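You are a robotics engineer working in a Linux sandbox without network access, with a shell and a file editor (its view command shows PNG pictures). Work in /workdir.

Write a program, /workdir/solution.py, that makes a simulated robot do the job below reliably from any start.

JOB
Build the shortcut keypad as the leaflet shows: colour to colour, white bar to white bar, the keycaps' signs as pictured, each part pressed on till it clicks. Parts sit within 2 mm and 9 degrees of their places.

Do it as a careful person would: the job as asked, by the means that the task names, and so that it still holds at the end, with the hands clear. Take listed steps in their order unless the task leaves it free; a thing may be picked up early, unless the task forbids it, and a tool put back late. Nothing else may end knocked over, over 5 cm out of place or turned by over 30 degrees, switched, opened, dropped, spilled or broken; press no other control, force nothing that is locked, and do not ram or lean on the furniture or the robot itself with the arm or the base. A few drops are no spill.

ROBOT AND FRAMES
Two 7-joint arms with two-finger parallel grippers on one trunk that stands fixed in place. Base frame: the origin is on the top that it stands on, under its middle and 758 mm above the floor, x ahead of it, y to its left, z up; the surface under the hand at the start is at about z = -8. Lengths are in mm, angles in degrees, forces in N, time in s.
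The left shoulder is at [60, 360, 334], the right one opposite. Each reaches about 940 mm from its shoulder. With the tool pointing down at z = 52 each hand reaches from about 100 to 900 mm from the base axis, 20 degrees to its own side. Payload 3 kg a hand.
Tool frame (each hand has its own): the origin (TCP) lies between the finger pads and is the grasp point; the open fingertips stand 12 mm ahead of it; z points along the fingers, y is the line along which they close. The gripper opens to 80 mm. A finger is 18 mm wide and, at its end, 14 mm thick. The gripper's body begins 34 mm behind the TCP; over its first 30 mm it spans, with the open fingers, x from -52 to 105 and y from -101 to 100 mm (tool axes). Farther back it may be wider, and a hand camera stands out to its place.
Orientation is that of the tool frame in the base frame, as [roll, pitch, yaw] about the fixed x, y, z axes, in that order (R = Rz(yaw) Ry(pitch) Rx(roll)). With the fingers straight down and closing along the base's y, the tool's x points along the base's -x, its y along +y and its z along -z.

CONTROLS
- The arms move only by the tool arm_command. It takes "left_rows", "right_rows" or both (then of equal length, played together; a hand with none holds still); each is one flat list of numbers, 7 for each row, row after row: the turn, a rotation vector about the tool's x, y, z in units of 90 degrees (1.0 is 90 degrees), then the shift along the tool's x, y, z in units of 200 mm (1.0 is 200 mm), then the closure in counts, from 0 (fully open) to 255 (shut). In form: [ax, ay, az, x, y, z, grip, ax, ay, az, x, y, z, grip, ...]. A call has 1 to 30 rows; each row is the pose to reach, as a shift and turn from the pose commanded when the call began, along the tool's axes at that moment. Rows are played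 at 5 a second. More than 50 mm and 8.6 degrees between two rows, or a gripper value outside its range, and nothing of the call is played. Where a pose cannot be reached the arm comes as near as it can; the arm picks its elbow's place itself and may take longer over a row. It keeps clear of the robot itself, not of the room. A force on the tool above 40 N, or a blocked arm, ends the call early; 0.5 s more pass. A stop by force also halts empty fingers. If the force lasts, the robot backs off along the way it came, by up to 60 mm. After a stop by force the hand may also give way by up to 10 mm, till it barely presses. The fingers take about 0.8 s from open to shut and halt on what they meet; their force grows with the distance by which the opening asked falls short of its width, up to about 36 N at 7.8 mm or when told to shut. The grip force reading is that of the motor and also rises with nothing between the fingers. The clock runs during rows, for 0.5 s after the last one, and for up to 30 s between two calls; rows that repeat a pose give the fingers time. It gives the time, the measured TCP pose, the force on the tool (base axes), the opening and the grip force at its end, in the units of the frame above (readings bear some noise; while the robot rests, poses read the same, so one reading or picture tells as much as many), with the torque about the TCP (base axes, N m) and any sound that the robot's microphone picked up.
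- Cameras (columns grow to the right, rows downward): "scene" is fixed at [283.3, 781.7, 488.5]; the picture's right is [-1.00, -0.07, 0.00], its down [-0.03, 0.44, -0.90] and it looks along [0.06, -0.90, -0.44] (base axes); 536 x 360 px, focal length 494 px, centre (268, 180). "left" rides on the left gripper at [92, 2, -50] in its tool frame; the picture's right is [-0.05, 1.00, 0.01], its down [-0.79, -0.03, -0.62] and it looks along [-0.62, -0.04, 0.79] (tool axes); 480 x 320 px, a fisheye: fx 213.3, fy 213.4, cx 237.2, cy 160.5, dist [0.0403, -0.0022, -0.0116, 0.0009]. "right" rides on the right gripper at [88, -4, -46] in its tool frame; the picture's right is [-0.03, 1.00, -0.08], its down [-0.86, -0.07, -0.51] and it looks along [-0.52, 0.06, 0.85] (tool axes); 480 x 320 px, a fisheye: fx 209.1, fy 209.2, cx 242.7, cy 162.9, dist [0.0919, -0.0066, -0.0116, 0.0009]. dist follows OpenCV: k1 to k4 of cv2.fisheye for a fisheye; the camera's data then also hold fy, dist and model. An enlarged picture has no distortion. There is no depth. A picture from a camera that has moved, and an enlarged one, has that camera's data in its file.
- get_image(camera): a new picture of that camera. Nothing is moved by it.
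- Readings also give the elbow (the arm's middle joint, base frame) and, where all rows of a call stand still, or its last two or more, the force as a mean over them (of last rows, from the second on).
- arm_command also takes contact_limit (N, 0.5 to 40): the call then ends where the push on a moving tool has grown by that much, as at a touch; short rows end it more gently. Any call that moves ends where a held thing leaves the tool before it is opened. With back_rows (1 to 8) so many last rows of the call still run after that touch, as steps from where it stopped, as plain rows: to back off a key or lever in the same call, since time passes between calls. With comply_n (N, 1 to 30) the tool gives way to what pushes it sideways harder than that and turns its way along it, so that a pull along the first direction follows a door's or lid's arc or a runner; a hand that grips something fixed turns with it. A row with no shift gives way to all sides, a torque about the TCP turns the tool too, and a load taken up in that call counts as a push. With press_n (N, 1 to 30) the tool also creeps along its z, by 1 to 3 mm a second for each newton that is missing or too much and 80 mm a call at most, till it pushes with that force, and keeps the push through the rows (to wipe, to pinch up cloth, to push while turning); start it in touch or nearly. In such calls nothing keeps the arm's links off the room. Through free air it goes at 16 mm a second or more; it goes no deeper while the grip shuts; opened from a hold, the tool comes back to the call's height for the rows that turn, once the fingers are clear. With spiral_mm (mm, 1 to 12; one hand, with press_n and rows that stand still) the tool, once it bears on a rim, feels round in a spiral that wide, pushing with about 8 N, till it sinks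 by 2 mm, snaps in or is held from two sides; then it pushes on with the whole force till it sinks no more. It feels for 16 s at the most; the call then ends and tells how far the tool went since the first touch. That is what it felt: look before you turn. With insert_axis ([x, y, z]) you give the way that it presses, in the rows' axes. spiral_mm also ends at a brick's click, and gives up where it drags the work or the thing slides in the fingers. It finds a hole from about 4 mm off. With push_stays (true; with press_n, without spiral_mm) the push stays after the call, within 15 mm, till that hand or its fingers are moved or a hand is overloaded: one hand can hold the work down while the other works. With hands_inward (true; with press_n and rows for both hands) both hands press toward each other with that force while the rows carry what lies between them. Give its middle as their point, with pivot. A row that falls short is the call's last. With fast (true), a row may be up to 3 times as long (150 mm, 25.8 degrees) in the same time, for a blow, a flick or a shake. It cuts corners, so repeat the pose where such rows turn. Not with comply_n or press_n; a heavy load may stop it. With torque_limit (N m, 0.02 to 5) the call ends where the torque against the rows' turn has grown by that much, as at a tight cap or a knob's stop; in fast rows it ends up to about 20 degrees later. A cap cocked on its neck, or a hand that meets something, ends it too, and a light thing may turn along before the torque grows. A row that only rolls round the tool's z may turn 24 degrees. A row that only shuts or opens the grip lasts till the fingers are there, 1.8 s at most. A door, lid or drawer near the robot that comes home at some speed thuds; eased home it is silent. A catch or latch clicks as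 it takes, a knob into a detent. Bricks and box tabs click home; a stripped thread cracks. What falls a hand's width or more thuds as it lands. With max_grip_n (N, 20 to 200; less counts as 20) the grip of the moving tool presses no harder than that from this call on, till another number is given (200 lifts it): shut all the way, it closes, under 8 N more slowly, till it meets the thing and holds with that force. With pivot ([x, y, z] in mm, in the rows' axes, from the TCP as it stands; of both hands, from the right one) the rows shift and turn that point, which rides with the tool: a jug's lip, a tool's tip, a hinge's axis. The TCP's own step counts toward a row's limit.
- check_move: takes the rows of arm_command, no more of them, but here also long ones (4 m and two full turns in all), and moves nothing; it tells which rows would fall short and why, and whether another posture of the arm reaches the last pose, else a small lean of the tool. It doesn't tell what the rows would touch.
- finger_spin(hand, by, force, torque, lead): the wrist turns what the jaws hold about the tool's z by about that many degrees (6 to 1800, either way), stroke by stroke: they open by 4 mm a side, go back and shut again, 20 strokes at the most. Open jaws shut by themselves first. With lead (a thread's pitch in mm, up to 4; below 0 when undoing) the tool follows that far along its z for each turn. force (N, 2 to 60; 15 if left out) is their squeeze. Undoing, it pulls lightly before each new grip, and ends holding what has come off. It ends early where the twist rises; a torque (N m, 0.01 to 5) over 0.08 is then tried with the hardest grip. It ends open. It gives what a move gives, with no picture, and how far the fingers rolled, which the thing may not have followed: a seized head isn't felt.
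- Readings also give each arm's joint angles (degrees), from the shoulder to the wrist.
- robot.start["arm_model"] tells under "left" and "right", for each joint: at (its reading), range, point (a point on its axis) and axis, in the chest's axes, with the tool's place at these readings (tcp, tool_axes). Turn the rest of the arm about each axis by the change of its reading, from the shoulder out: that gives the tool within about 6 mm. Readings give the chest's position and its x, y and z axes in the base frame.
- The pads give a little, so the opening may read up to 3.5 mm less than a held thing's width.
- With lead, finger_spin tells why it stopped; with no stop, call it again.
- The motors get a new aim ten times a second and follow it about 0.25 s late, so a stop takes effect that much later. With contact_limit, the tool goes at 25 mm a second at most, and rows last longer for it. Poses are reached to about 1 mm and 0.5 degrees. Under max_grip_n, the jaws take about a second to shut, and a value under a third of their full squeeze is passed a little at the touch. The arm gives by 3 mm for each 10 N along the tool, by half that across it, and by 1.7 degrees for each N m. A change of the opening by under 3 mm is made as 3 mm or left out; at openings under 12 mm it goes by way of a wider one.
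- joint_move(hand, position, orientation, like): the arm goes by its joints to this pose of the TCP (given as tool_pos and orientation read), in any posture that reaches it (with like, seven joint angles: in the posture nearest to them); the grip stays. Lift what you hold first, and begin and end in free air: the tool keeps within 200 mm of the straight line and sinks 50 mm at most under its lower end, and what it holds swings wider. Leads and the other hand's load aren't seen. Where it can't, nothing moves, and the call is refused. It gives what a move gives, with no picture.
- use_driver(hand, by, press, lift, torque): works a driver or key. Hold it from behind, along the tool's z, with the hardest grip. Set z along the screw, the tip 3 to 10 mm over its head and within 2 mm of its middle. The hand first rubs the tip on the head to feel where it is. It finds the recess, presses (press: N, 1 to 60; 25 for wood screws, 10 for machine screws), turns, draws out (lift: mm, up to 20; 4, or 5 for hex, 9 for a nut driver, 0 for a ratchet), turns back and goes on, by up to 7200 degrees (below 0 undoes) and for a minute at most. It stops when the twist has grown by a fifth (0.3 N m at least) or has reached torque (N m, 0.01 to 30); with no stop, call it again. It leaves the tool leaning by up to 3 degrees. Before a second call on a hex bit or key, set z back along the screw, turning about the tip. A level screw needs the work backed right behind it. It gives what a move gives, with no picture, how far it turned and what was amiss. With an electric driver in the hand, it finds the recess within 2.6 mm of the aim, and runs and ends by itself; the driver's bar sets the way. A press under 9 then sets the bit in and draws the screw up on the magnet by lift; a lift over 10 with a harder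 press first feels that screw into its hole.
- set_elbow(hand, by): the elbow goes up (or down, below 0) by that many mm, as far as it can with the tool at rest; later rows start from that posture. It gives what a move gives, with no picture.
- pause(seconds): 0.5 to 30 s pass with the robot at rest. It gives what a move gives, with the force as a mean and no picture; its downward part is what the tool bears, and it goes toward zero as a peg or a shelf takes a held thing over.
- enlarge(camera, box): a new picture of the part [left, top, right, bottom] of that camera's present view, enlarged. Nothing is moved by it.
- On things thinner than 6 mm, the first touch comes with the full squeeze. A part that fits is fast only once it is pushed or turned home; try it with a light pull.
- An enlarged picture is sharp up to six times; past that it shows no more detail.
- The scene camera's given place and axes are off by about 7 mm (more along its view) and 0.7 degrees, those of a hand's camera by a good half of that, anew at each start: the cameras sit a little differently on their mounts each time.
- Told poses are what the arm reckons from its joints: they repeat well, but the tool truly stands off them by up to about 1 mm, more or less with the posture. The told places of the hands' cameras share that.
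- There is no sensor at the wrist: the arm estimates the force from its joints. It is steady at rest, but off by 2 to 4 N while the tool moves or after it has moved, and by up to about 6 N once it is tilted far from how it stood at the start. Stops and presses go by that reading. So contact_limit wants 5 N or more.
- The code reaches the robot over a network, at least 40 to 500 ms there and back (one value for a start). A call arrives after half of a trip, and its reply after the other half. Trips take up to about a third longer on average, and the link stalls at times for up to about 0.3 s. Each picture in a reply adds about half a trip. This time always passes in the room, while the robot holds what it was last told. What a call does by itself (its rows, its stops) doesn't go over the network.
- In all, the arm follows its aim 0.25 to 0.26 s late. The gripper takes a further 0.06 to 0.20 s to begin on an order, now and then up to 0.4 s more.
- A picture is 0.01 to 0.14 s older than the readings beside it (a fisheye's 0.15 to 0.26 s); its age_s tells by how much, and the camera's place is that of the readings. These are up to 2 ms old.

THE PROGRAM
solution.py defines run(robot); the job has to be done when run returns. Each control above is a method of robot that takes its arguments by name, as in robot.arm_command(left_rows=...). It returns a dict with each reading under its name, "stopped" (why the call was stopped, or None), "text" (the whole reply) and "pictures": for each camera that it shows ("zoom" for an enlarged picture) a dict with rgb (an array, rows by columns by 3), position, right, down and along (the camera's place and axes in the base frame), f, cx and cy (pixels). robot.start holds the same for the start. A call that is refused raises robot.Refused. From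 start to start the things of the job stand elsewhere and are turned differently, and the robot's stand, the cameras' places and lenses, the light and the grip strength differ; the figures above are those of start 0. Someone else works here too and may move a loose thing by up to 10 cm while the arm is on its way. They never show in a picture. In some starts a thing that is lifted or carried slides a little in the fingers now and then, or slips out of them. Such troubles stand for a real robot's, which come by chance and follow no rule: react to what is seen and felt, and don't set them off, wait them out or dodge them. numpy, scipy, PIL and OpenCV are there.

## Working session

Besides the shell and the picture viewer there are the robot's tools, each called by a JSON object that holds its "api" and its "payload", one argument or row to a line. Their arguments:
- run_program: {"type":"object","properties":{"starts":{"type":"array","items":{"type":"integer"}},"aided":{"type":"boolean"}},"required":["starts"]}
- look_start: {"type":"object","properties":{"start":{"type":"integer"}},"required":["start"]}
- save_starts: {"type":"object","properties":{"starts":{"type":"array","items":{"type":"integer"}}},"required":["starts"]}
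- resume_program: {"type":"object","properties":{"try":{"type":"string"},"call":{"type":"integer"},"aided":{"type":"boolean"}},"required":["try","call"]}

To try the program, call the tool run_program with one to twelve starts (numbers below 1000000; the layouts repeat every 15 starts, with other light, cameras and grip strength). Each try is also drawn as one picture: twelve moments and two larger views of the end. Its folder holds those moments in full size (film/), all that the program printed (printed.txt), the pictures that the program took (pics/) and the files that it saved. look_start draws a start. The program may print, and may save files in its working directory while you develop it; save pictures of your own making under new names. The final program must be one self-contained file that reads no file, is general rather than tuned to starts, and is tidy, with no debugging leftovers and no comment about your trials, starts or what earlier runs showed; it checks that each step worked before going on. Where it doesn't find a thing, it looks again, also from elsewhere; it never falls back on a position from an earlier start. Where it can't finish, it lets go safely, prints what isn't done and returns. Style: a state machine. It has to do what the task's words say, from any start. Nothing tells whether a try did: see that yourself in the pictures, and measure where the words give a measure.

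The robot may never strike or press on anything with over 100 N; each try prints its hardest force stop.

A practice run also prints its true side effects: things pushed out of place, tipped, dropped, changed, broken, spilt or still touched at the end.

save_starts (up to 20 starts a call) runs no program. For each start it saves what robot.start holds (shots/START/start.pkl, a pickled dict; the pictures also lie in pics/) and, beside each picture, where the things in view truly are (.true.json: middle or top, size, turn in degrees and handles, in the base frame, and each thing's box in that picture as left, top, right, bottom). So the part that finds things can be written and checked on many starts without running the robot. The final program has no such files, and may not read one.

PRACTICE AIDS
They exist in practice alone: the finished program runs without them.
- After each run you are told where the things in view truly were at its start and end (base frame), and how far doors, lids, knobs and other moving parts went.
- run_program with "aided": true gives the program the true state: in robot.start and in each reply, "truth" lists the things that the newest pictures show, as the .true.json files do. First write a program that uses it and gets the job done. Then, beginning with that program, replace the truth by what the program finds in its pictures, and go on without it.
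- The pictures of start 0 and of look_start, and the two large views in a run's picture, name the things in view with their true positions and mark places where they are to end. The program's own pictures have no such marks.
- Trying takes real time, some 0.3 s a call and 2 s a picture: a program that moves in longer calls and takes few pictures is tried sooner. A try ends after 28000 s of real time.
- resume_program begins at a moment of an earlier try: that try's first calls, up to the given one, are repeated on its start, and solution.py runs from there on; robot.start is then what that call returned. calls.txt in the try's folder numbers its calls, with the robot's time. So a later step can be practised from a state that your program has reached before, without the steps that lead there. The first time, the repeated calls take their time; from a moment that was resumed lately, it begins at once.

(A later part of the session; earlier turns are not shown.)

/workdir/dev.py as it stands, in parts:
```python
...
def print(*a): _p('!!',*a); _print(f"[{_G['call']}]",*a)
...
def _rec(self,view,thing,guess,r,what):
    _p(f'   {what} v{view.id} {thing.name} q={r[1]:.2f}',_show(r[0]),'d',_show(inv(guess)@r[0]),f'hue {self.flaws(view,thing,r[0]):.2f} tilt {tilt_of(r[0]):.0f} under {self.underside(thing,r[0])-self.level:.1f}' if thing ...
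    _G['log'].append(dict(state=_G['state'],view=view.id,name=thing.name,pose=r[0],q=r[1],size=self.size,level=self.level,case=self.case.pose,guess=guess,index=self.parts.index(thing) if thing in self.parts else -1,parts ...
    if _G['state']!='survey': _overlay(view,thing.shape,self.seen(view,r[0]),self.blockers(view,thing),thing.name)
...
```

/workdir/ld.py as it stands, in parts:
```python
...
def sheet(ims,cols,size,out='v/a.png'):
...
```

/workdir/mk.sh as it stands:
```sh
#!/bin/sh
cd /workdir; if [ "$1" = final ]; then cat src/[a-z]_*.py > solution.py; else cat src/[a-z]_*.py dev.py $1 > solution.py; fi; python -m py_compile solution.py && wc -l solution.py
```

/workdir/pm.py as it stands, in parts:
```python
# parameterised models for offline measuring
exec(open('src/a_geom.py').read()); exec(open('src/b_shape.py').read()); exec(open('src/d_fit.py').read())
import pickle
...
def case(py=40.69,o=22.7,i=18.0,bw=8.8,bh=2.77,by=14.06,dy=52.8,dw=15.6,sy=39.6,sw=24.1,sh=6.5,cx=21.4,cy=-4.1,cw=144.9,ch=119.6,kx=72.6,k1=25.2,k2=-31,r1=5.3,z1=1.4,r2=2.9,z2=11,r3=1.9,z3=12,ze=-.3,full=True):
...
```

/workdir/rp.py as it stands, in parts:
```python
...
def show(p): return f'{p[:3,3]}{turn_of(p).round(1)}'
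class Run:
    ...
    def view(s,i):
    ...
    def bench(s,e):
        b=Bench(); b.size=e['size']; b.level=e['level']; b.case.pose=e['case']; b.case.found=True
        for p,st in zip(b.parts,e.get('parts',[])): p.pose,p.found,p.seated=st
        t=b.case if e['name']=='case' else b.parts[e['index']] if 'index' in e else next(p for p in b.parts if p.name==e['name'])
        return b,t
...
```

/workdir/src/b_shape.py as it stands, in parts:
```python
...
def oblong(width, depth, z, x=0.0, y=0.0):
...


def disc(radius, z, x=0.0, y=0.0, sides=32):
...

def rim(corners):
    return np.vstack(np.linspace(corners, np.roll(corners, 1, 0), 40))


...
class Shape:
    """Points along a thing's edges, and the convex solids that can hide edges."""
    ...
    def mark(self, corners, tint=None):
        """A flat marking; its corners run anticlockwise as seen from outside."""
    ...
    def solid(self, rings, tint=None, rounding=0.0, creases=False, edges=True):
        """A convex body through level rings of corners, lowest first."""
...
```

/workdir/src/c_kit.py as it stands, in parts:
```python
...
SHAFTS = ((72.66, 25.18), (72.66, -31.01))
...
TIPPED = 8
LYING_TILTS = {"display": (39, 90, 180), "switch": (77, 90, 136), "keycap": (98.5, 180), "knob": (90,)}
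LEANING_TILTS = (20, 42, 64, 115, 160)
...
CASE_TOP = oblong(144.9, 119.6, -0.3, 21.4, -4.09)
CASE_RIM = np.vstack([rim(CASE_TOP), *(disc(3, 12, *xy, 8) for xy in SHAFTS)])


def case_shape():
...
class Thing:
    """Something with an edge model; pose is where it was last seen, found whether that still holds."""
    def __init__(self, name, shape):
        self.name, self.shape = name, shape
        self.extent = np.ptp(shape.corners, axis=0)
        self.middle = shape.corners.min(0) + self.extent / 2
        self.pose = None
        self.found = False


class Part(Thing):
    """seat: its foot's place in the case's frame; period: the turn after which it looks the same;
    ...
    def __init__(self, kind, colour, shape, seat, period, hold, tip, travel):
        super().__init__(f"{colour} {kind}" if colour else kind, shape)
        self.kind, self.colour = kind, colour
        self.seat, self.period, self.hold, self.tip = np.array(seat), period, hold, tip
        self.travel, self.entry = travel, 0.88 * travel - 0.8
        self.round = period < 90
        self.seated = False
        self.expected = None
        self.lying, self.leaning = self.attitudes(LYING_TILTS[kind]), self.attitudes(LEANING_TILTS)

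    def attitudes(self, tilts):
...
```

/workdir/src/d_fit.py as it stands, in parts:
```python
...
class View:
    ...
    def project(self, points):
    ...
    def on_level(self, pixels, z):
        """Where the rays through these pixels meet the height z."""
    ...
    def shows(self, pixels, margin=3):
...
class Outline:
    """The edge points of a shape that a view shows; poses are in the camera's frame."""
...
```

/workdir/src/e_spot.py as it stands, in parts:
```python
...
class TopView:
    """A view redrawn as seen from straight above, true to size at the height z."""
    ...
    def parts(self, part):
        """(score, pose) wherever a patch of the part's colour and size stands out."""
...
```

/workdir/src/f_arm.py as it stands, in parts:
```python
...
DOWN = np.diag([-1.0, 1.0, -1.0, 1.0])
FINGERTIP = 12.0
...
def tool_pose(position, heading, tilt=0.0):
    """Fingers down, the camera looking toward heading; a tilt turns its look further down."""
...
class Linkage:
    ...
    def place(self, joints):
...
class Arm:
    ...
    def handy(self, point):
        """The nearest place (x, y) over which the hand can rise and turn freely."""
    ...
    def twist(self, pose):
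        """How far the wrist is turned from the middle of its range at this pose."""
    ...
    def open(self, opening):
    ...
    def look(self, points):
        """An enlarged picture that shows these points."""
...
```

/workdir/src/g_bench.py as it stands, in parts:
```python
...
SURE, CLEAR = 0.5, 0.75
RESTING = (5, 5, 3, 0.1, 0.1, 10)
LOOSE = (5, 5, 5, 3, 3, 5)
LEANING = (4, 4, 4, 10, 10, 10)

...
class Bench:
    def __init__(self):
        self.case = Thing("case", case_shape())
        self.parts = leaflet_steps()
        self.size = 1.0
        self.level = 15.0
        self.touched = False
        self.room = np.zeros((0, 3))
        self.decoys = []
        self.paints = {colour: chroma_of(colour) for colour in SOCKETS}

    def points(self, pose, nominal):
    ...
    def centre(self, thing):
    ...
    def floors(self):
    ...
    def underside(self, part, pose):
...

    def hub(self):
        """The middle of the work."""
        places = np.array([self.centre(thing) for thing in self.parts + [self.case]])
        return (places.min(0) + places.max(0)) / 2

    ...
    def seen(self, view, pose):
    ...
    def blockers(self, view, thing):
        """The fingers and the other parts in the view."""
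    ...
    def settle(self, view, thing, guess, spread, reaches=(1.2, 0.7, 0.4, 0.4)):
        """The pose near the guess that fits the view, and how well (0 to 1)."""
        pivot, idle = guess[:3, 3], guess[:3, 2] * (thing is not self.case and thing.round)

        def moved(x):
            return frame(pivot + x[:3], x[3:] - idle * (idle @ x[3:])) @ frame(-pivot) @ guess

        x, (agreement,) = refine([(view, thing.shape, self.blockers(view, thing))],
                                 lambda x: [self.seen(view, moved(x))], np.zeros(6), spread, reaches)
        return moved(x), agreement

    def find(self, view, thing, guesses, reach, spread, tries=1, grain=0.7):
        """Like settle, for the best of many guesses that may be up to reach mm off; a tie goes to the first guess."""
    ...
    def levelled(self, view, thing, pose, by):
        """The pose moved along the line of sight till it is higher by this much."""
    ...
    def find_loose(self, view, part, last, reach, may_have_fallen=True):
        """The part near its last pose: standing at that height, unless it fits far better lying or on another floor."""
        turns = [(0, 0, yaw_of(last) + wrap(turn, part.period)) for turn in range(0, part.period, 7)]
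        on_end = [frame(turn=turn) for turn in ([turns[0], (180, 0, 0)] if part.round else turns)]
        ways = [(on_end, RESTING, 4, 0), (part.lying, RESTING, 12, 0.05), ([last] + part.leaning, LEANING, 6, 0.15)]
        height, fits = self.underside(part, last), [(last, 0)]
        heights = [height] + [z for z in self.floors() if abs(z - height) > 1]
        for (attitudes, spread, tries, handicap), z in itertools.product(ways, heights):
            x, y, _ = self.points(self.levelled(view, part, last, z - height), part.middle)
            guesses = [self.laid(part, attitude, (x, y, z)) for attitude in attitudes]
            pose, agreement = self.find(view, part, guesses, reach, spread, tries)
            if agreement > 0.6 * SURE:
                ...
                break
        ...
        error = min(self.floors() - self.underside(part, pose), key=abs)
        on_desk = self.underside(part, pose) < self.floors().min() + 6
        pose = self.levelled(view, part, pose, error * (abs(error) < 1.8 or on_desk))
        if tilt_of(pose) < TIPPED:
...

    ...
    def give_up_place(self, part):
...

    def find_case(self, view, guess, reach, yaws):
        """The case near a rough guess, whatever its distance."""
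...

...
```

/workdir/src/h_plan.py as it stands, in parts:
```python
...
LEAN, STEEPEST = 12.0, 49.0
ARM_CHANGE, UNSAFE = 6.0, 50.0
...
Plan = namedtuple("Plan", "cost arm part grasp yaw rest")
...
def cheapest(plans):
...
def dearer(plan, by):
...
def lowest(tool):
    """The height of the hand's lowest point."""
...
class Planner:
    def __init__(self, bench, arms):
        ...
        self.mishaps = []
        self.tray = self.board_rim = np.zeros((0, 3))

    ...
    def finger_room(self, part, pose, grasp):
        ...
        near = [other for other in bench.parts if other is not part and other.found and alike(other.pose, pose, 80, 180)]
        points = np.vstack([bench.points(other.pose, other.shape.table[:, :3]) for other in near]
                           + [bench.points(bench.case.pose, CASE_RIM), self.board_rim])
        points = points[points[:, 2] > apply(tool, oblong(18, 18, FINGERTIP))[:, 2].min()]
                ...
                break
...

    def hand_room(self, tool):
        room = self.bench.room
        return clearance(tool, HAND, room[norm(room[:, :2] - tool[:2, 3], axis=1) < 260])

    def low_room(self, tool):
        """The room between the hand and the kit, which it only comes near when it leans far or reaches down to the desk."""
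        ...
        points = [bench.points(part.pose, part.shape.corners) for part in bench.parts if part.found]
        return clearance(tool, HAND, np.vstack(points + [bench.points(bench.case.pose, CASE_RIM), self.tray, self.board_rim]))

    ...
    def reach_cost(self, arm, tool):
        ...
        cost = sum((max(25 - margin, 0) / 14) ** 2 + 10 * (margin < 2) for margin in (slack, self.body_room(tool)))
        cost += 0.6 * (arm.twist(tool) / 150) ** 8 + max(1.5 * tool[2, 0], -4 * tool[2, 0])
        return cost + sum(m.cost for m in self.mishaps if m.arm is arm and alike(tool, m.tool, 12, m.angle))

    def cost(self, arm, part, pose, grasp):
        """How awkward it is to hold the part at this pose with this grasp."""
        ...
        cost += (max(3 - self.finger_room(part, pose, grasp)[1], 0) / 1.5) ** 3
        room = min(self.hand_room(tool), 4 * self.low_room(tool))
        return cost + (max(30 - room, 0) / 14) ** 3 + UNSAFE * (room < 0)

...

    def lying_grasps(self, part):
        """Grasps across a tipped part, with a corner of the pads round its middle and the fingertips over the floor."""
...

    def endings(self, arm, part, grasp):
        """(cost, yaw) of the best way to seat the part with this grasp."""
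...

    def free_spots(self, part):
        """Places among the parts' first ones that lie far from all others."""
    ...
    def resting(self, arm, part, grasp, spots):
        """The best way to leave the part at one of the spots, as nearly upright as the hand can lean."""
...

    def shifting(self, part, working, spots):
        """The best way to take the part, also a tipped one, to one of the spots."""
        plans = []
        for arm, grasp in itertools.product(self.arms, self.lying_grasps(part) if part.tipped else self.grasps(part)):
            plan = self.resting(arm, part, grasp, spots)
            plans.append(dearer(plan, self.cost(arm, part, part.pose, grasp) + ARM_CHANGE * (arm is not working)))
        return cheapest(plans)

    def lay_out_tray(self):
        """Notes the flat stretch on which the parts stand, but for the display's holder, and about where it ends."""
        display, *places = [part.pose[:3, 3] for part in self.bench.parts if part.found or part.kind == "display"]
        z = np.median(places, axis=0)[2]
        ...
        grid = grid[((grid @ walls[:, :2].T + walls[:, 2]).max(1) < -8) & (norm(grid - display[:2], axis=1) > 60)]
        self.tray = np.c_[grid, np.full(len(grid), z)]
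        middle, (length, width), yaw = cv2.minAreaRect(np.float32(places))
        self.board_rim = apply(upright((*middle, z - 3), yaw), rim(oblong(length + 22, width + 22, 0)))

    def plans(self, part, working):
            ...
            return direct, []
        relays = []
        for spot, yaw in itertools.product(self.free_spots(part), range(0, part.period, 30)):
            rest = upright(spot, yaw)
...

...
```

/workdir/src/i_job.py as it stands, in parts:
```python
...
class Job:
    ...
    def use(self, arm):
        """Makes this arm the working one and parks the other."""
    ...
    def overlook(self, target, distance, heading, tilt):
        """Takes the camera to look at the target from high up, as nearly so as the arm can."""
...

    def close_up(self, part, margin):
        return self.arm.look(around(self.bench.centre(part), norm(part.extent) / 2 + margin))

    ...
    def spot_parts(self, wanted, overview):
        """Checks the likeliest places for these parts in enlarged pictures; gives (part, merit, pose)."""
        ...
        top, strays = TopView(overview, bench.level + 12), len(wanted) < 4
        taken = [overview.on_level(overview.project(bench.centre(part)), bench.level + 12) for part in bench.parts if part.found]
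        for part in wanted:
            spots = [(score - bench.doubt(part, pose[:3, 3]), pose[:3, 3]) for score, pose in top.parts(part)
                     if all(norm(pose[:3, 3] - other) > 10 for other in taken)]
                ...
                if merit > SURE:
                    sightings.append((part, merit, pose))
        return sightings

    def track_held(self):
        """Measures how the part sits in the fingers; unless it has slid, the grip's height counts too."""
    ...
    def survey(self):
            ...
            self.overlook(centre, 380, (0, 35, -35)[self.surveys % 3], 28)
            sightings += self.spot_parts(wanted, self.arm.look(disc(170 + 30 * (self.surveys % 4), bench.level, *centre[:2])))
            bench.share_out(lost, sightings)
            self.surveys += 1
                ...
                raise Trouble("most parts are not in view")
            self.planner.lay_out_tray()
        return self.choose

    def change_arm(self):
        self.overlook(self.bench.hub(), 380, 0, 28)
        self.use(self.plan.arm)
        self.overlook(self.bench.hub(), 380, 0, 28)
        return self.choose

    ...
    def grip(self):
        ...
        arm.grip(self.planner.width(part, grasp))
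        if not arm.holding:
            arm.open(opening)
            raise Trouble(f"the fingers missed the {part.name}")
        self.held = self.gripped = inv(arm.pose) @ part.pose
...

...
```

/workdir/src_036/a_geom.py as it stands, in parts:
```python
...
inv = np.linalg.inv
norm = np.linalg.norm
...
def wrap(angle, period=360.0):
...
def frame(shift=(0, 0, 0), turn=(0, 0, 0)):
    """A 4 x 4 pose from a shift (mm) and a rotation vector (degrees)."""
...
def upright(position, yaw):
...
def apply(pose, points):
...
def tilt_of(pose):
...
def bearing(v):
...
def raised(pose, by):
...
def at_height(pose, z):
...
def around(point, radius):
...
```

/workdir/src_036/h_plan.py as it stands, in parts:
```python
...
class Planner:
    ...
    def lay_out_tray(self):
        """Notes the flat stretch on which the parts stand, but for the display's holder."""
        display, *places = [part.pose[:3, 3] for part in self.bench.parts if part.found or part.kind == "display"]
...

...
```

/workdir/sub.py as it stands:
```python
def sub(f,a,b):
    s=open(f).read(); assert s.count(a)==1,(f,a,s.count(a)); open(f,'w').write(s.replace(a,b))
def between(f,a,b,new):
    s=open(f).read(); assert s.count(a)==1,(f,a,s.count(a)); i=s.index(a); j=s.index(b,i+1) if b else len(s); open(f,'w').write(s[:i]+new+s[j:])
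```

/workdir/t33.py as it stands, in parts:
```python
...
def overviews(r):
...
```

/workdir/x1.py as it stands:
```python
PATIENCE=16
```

View /workdir/v/a.png

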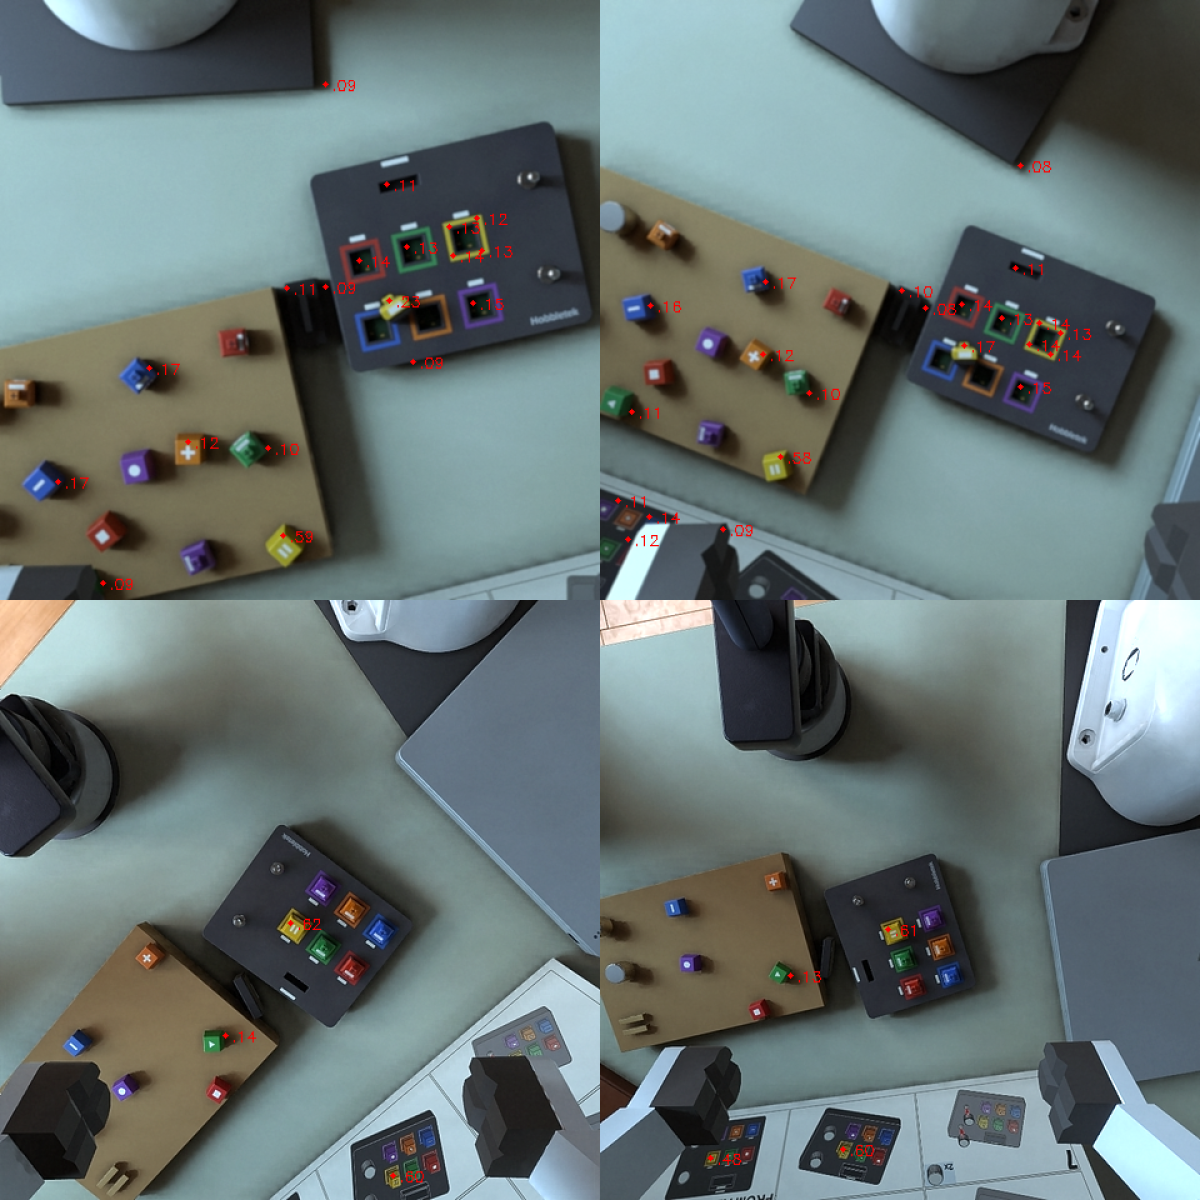

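```bash
cd /workdir && cat > t34.py <<'E'
exec(open('t33.py').read().split("if __name__")[0])
from multiprocessing import Pool
cv2.setNumThreads(1)
def work(a):
    d,i,name=a; r=Run(d); e=dict(overviews(r))[i]; b,t=r.bench(e); v=r.view(i); top=TopView(v,b.level+12)
    c=b.centre(b.case); s,p=max(((s,p) for s,p in top.parts(t) if norm((p[:3,3]-c)[:2])<80),key=lambda x:x[0]); spot=p[:3,3]
    for k in range(i+1,i+6):
        w=r.view(k)
        if w.shows(w.project(around(spot,15))).all(): break
    else: return None
    t0=time.time(); pose,q=b.find_loose(w,t,frame((*spot[:2],b.floors()[0])),t.extent[0]/2+2)
    print(d,i,k,round(s,2),round(q,2),show(pose),round(tilt_of(pose)),round(b.underside(t,pose)-b.level,1),round(time.time()-t0,1),flush=True)
    u=w.project(spot).astype(int); R=50
    raw=cv2.convertScaleAbs(w.rgb[...,::-1].copy(),alpha=min(2.5,100/w.rgb.mean()))
    im=cv2.resize(cv2.getRectSubPix(raw,(2*R,2*R),(float(u[0]),float(u[1]))),None,fx=3,fy=3,interpolation=cv2.INTER_CUBIC)
    o=Outline(w,t.shape,b.seen(w,pose),b.blockers(w,t))
    for x in (o.pixels-u+R)*3: cv2.circle(im,(int(x[0]),int(x[1])),1,(255,0,255),-1)
    return im
ims=Pool(2).map(work,[('040_start18',i,'') for i in(64,68,74,78)]+[('040_start22',i,'') for i in(137,139,144,152)])
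sheet([i for i in ims if i is not None],4,300)
E
python t34.py; grep -A1 "yellow switch q" runs/040_start18/log.txt | grep TRUTH | sed -n 20,22p
```

```text
040_start18 68 69 0.17 0.59 [ 299.47 -217.74   30.47][ 25.4 -87.4  25.5] 90 10.1 6.9
040_start18 64 65 0.23 0.56 [ 299.04 -218.74   33.64][ 25.4 -87.4  25.5] 90 13.3 7.4
040_start18 74 75 0.17 0.54 [ 299.39 -218.11   30.47][ 25.6 -87.3  25.6] 90 10.1 6.9
040_start18 78 80 0.16 0.38 [ 259.18 -177.06   18.5 ][0.  0.  9.8] 0 5.8 7.5
040_start22 137 139 0.62 0.77 [229.4   89.91  31.99][105.4 145.9  -0. ] 180 3.6 0.9
040_start22 139 142 0.61 0.77 [228.8   90.21  32.32][154.   21.4  -4.2] 155 1.6 2.3
      TRUTH tilt 90 err [-40.4  41.1  -2. ]
      TRUTH tilt 90 err [-39.1  41.2  10.3]
      TRUTH tilt 90 err [-67.7  -0.5   3.8]
```

View /workdir/v/a.png

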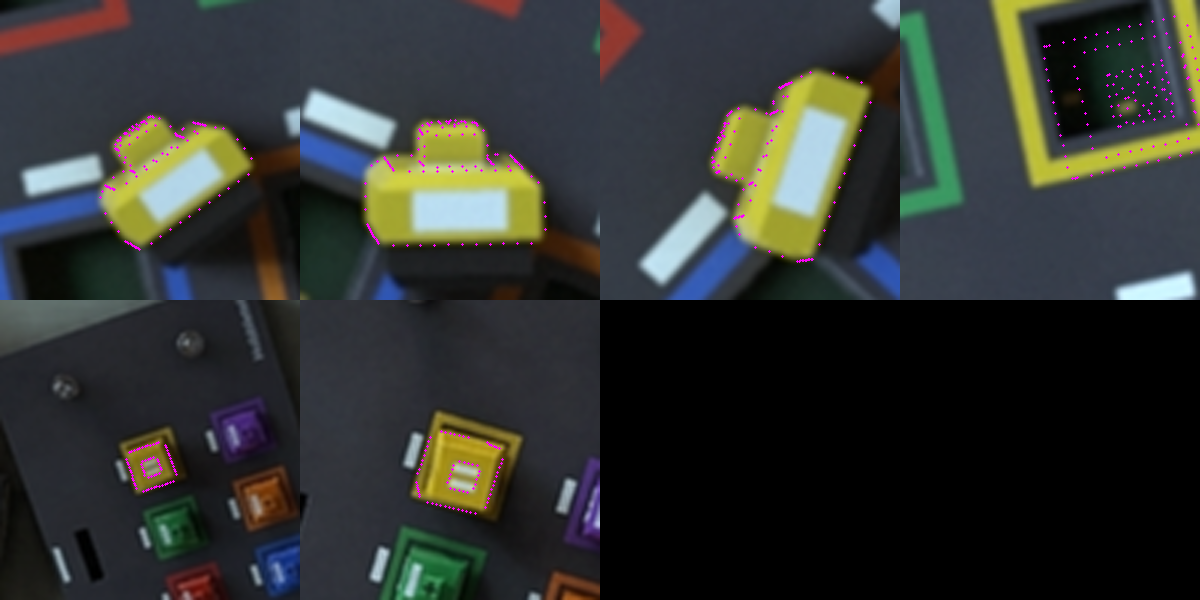

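```bash
cd /workdir && cp -r src src_041 && cat > e.py <<'E'
from sub import *
K,G,H,J='src/c_kit.py','src/g_bench.py','src/h_plan.py','src/i_job.py'
sub('src/b_shape.py','''def rim(corners):
    return np.vstack(np.linspace(corners, np.roll(corners, 1, 0), 40))
''','''def sides(corners):
    """Points on the walls under a top with these corners."""
    rim = np.vstack(np.linspace(corners, np.roll(corners, 1, 0), 40))
    return np.vstack([rim - (0, 0, depth) for depth in (0, 8, 16)])
''')
sub('src/b_shape.py','def sides(corners)','def flanks(corners)')
sub(K,'''CASE_RIM = np.vstack([rim(CASE_TOP), *(disc(3, 12, *xy, 8) for xy in SHAFTS)])
''','''CASE_WALLS = np.vstack([flanks(CASE_TOP), *(disc(3, 12, *xy, 8) for xy in SHAFTS)])
BOARD_TOP = oblong(230.7, 163.7, 0)
BOARD_WALLS = flanks(BOARD_TOP - (0, 0, 3))


def board_shape():
    shape = Shape(5.0)
    shape.solid([BOARD_TOP - (0, 0, 24), BOARD_TOP], edges=False)
    shape.mark(BOARD_TOP)
    return shape
''')
sub(K,'''        self.found = False


class Part''','''        self.found = self.round = False


class Part''')
sub(K,'''        self.seated = False
''','''        self.seated = False
        girth = norm(shape.corners[:, :2], axis=1)
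        self.waist = shape.corners[girth > girth.max() - 0.1].mean(0)
''')
sub(K,'"knob": (90,)','"knob": (88,)')
sub(G,'''        self.case = Thing("case", case_shape())
''','''        self.case, self.board = Thing("case", case_shape()), Thing("board", board_shape())
''')
sub(G,'(thing is not self.case and thing.round)','thing.round')
sub(G,'''RESTING = (5, 5, 3, 0.1, 0.1, 10)
''','''RESTING = (5, 5, 3, 0.1, 0.1, 10)
LYING = (5, 5, 3, 0.7, 0.7, 10)
''')
sub(G,'(part.lying, RESTING, 12, 0.05)','(part.lying, LYING, 12, 0.05)')
sub(G,'''([turns[0], (180, 0, 0)] if part.round else turns)]''','''(turns[:1] + [(180, 0, 0)] * may_have_fallen if part.round else turns)]''')
sub(G,'''    def hub(self):''','''    def on_desk(self, part, pose):
        return self.underside(part, pose) < self.floors().min() + 6

    def walls(self):
        return np.vstack([self.points(thing.pose, walls) for thing, walls in ((self.case, CASE_WALLS), (self.board, BOARD_WALLS))
                          if thing.pose is not None])

    def hub(self):''')
sub(G,'''        on_desk = self.underside(part, pose) < self.floors().min() + 6
        pose = self.levelled(view, part, pose, error * (abs(error) < 1.8 or on_desk))''','''        pose = self.levelled(view, part, pose, error * (abs(error) < 1.8 or self.on_desk(part, pose)))''')
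sub(G,'''    def find_case(self, view''','''    def find_board(self, view):
        """The board's outline round the parts that stand on it."""
        middle, (length, width), yaw = cv2.minAreaRect(np.float32([part.pose[:2, 3] for part in self.parts if part.found]))
        guesses = [upright((*middle, self.floors()[0]), yaw + 90 * (length < width) + wrap(turn, 30)) for turn in range(30)]
        pose, agreement = self.find(view, self.board, guesses, 35, LOOSE, grain=2.0)
        self.board.pose = at_height(pose, self.floors()[0]) if agreement > 0.8 * SURE else guesses[0]

    def find_case(self, view''')
sub(G,'guesses, 35, LOOSE, grain','guesses, 35, RESTING, grain')
sub(H,'self.tray = self.board_rim = np','self.tray = np')
sub(H,'''for other in near]
                           + [bench.points(bench.case.pose, CASE_RIM), self.board_rim])''','''for other in near] + [bench.walls()])''')
sub(H,'room[norm(room[:, :2] - tool[:2, 3], axis=1) < 260]','room[norm(room - apply(tool, (0, 0, -200)), axis=1) < 310]')
sub(H,'[bench.points(bench.case.pose, CASE_RIM), self.tray, self.board_rim]','[bench.walls(), self.tray]')
sub(H,'''        cost += 0.6 * (arm.twist(tool) / 150) ** 8 + max(1.5 * tool[2, 0], -4 * tool[2, 0])
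''','''        twist = abs(arm.twist(tool))
        cost += 0.6 * (twist / 150) ** 8 + (max(twist - 155, 0) / 5) ** 2 + max(1.5 * tool[2, 0], -4 * tool[2, 0])
''')
sub(H,'''        room = min(self.hand_room(tool), 4 * self.low_room(tool))
        return cost + (max(30 - room, 0) / 14) ** 3 + UNSAFE * (room < 0)''','''        room, wanted = min(self.hand_room(tool), 4 * self.low_room(tool)), 30
        cost += max(tilt_of(tool @ DOWN) + 15 - self.hand_room(tool), 0) / 8 * (tilt_of(tool @ DOWN) > 15)
        return cost + (max(wanted - room, 0) / 14) ** 3 + UNSAFE * (room < 0)''')
sub(H,'''        room, wanted = min(self.hand_room(tool), 4 * self.low_room(tool)), 30
        cost += max(tilt_of(tool @ DOWN) + 15 - self.hand_room(tool), 0) / 8 * (tilt_of(tool @ DOWN) > 15)
        return cost + (max(wanted - room, 0) / 14) ** 3 + UNSAFE * (room < 0)''','''        room = min(self.hand_room(tool) - max(tilt_of(tool @ DOWN) - LEAN, 0), 4 * self.low_room(tool))
        return cost + (max(30 - room, 0) / 14) ** 3 + UNSAFE * (room < 0)''')
between(H,'    def lying_grasps','    def endings','''    def rough_grasps(self, part):
        """(cost, grasp) across a fallen part, best square to it, with a corner of the pads round its widest place."""
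        bench, grasps = self.bench, []
        underside, middle = bench.underside(part, part.pose), bench.centre(part)
        floor = underside + max(min(bench.floors() - underside, key=abs), 0)
        across = bearing(min(part.pose[:3, :2].T, key=lambda axis: abs(axis[2])))
        for turn, lean in itertools.product(range(0, 360, 15), (-LEAN, 0, 30)):
            facing = upright(middle, across + turn)
            waist = apply(inv(facing), bench.points(part.pose, part.waist)) * (1, 0, 0)
            tool = facing @ tool_pose(waist, 0, lean) @ frame((4, 0, 3.5 - FINGERTIP))
            grasps.append((abs(wrap(turn, 90)) ** 0.6, inv(part.pose) @ raised(tool, max(floor + 1.2 - lowest(tool), 0))))
        return grasps

''')
between(H,'    def shifting','    def lay_out_tray','''    def shifting(self, part, working, spots):
        """The best way to take the part, also a fallen one, to one of the spots."""
        grasps = [(0, grasp) for grasp in self.grasps(part) if not part.tipped]
        if part.tipped or self.bench.on_desk(part, part.pose):
            grasps += self.rough_grasps(part)
        picks = [Plan(cost + self.cost(arm, part, part.pose, grasp) + ARM_CHANGE * (arm is not working), arm, part, grasp, None, None)
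                 for arm in self.arms for cost, grasp in grasps]
        bound = cheapest(picks).cost + 12
        return cheapest(dearer(self.resting(pick.arm, part, pick.grasp, spots), pick.cost) for pick in picks if pick.cost < bound)

''')
sub(H,''', but for the display's holder, and about where it ends."""''',''', but for the display's holder."""''')
sub(H,'''        middle, (length, width), yaw = cv2.minAreaRect(np.float32(places))
        self.board_rim = apply(upright((*middle, z - 3), yaw), rim(oblong(length + 22, width + 22, 0)))
''','')
sub(H,'''        relays = []
''','''        relays = [dearer(self.shifting(part, working, self.free_spots(part)), 10)] * 1 if self.bench.on_desk(part, part.pose) else []
'''.replace(' * 1',''))
sub(J,'''        taken = [overview.on_level(overview.project(bench.centre(part)), bench.level + 12) for part in bench.parts if part.found]
''','''        taken = [overview.on_level(overview.project(bench.centre(part)), bench.level + 12)
                 for part in bench.parts if part.found and not part.seated]
''')
sub(J,'''                    sightings.append((part, merit, pose))
''','''                    sightings.append((part, merit, pose))
                if strays and part.colour and min(merit, agreement) > CLEAR:
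                    break
''')
sub(J,'''            sightings += self.spot_parts(wanted, self.arm.look(disc(170 + 30 * (self.surveys % 4), bench.level, *centre[:2])))
''','''            overview = self.arm.look(disc(170 + 30 * (self.surveys % 4), bench.level, *centre[:2]))
            sightings += self.spot_parts(wanted, overview)
''')
sub(J,'''            self.planner.lay_out_tray()
''','''            bench.find_board(overview)
            self.planner.lay_out_tray()
''')
sub(J,'''        self.overlook(self.bench.hub(), 380, 0, 28)
        self.use(self.plan.arm)
        self.overlook(self.bench.hub(), 380, 0, 28)
''','''        self.withdraw()
        self.use(self.plan.arm)
        self.withdraw()
''')
sub(J,'''            self.overlook(self.bench.hub(), 380, 0, 28)
''','''            self.withdraw()
''')
sub(J,'''    def close_up(self''','''    def withdraw(self):
        """Takes the hand high over the work, or as near to that as is handy."""
        self.overlook(np.r_[self.arm.handy(self.bench.hub()), self.bench.level], 380, 0, 28)

    def close_up(self''')
sub(J,'''        if not arm.holding:
            arm.open(opening)
''','''        if part.tipped and not arm.holding:
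            arm.grip(part.extent.min())
        if not arm.holding:
            arm.open(opening)
            if part.tipped:
                self.bench.give_up_place(part)
''')
sub('dev.py',"if thing is not self.case else '')","if thing in self.parts else '')")
sub('rp.py',"t=b.case if e['name']=='case' else","t=b.case if e['name']=='case' else b.board if e['name']=='board' else")
E
python e.py && cat > t32.py <<'E'
exec(open('ld.py').read())
ims=[]
for d in ['040_start16','040_start17','040_start18','040_start20','040_start23','040_start22','038_start60','038_start63','038_start69','038_start76','038_start89','036_start45','036_start71','036_start72','036_start74','036_start61','036_start54']:
    r=Run(d); e=next(e for e in r.log if e['state']=='approach'); b,t=r.bench(e)
    s=next(e for e in r.log if e['state']=='survey'); v=r.view(s['view']-1)
    f=b.find
    def g(*a,**k): x=f(*a,**k); print(d,round(x[1],2),show(inv(a[2][0])@x[0])); return x
    b.find=g; b.find_board(v)
E
python t32.py; cat t27.py | head -30
```

```text
040_start16 0.99 [5.1  7.34 0.69][-0.  0.  6.]
040_start17 0.97 [-8.05  4.49 -0.2 ][-0.   0.   0.3]
040_start18 0.98 [ 0.8   6.89 -0.87][-0.  -0.  -0.9]
040_start20 0.95 [-3.36  3.    0.77][ 0.   0.  -2.5]
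040_start23 0.94 [3.72 5.65 0.71][-0.   0.  -1.1]
040_start22 0.96 [-7.91  5.7   0.29][0.  0.  0.6]
038_start60 0.87 [-6.27  6.46  0.94][ 0.   0.  -2.2]
038_start63 0.98 [0.92 7.3  0.46][ 0.   0.  -0.7]
038_start69 0.97 [-0.39  4.51  0.37][0.  0.  9.1]
038_start76 0.97 [4.93 7.38 0.07][0. 0. 6.]
038_start89 0.96 [-0.3 -1.9  0.3][0. 0. 4.]
036_start45 0.94 [-3.87  5.51  0.13][ 0.   0.  -1.5]
036_start71 0.99 [-3.    3.13 -0.3 ][0.1 0.  5.6]
036_start72 0.93 [ 7.44 -2.66 -0.22][ 0.  -0.  -5.5]
036_start74 0.93 [-0.46 -1.05  0.5 ][0. 0. 4.]
036_start61 0.99 [4.93 7.45 0.24][0.  0.1 6. ]
036_start54 0.99 [3.58 3.47 0.36][0.  0.  2.9]
exec(open('ld.py').read())
kind=sys.argv[1]; only=sys.argv[2] if len(sys.argv)>2 else ''
rng=np.random.default_rng(0); res=[]
def work(d):
    r,D=load(d); out=[]; rng=np.random.default_rng(0)
    for e in D['data']:
        if e['kind']==kind and only in e['name']:
            v,t=target(r,e); b=mkbench(D); p=next(p for p in b.parts if p.name==pname(t['name'])); c=np.array(t['centre'],float)
            if c[2]<-30 or any(0<norm(np.array(o["centre"])-c)<23 for o in e["truth"]) or not v.shows(v.project(c),100): continue
            g=frame((*(c[:2]+rng.normal(0,1,2)),b.floors()[0])); t0=time.time()
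            g=frame((*g[:2,3],t['foot_top_z'][0]))
            pose,q=b.find_loose(v,p,g,18 if kind=='far' else 4,True)
            err=b.points(pose,p.middle)-c
            s=f"{d[-2:]} v{v.id} {t['tilt']}/{tilt_of(pose):.0f} q{q:.2f} f{b.flaws(v,p,pose):.2f}"
            bad=abs(t['tilt']-tilt_of(pose))>5 or norm(err)>2.5
            out.append((bad,q,s+f" {p.name} err {err} {time.time()-t0:.1f}s",cv2.putText(cv2.resize(overlay(v,p.shape,b.seen(v,pose),b.blockers(v,p)),(360,360),interpolation=cv2.INTER_AREA),s,(3,14),0,.5,(0,255,255),1),d,v.id,p.name,pose))
    return out
from multiprocessing import Pool
cv2.setNumThreads(1)
res=sum(Pool(2).map(work,RUNS),[])
pickle.dump([x[:3]+x[4:] for x in res],open(f'/tmp/fits_{kind}.pkl','wb'))
res.sort(key=lambda x:(not x[0],x[1]))
print(len(res),'bad',sum(x[0] for x in res),'median q',np.median([x[1] for x in res]))
for x in res[:20]: print(x[0],x[2])
sheet([x[3] for x in res[:20]],5,360)
```

```bash
cd /workdir && python - <<'E'
from sub import *
sub('src/c_kit.py','flanks(BOARD_TOP - (0, 0, 3))','flanks(BOARD_TOP - (0, 0, 1.5))')
E
python t27.py near | head -12; python t27.py far | head -14
```

```text
87 bad 13 median q 0.8317742260780205
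True 17 v109 90/0 q0.00 f0.47 blue switch err [ 0.3  -1.21 -0.76] 4.8s
True 17 v110 90/44 q0.28 f0.13 blue switch err [35.02  9.08 31.33] 5.5s
True 17 v106 98/112 q0.32 f0.06 yellow keycap err [-23.46   2.89  30.02] 1.9s
True 17 v107 98/39 q0.34 f0.05 yellow keycap err [21.24  2.5  20.68] 2.2s
True 20 v118 87/64 q0.49 f0.00 knob err [-1.19  0.99  2.23] 2.5s
True 22 v102 90/90 q0.52 f0.02 blue switch err [ 2.06 -1.53 -0.04] 4.0s
True 20 v117 87/88 q0.56 f0.00 knob err [-18.06  -4.08  27.99] 2.7s
True 20 v97 90/77 q0.60 f0.04 yellow switch err [-3.75 -1.47  0.99] 4.2s
True 16 v123 171/36 q0.70 f0.00 display err [-13.1    0.54   3.31] 4.0s
True 17 v124 180/41 q0.75 f0.00 display err [11.7  17.88 21.19] 4.9s
True 16 v122 171/39 q0.78 f0.00 display err [-7.83 -6.05  4.99] 0.9s
41 bad 6 median q 0.8169260152962874
True 17 v108 90/0 q0.06 f0.35 blue switch err [-20.74  -4.8   12.25] 4.7s
True 17 v114 44/0 q0.20 f0.03 orange keycap err [-12.94  -7.31  -8.1 ] 1.4s
True 16 v121 171/63 q0.55 f0.00 display err [20.29 -4.59 -3.81] 3.8s
True 20 v92 98/99 q0.67 f0.05 green keycap err [-0.46  1.36 -3.74] 3.0s
True 17 v105 98/98 q0.79 f0.03 yellow keycap err [20.45 -3.75 -0.8 ] 0.4s
True 20 v112 98/107 q0.83 f0.02 purple keycap err [ 0.68  0.19 -0.51] 1.2s
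False 17 v123 180/180 q0.58 f0.00 display err [ 0.21 -0.46 -1.18] 4.7s
False 23 v135 90/89 q0.62 f0.00 display err [ 0.62  0.08 -0.45] 4.0s
False 23 v119 136/136 q0.74 f0.10 orange switch err [ 0.41 -0.64  0.33] 4.0s
False 22 v121 90/90 q0.76 f0.00 knob err [ 0.52  0.2  -0.05] 0.7s
False 23 v128 98/99 q0.76 f0.00 purple keycap err [ 0.12 -0.84  0.02] 0.4s
False 22 v100 90/90 q0.76 f0.01 blue switch err [ 0.32 -0.78 -0.01] 0.9s
False 22 v89 136/137 q0.78 f0.03 red switch err [ 0.63 -0.88 -0.27] 0.9s
```

```bash
cd /workdir && ./mk.sh x1.py
```

```text
2002 solution.py
```

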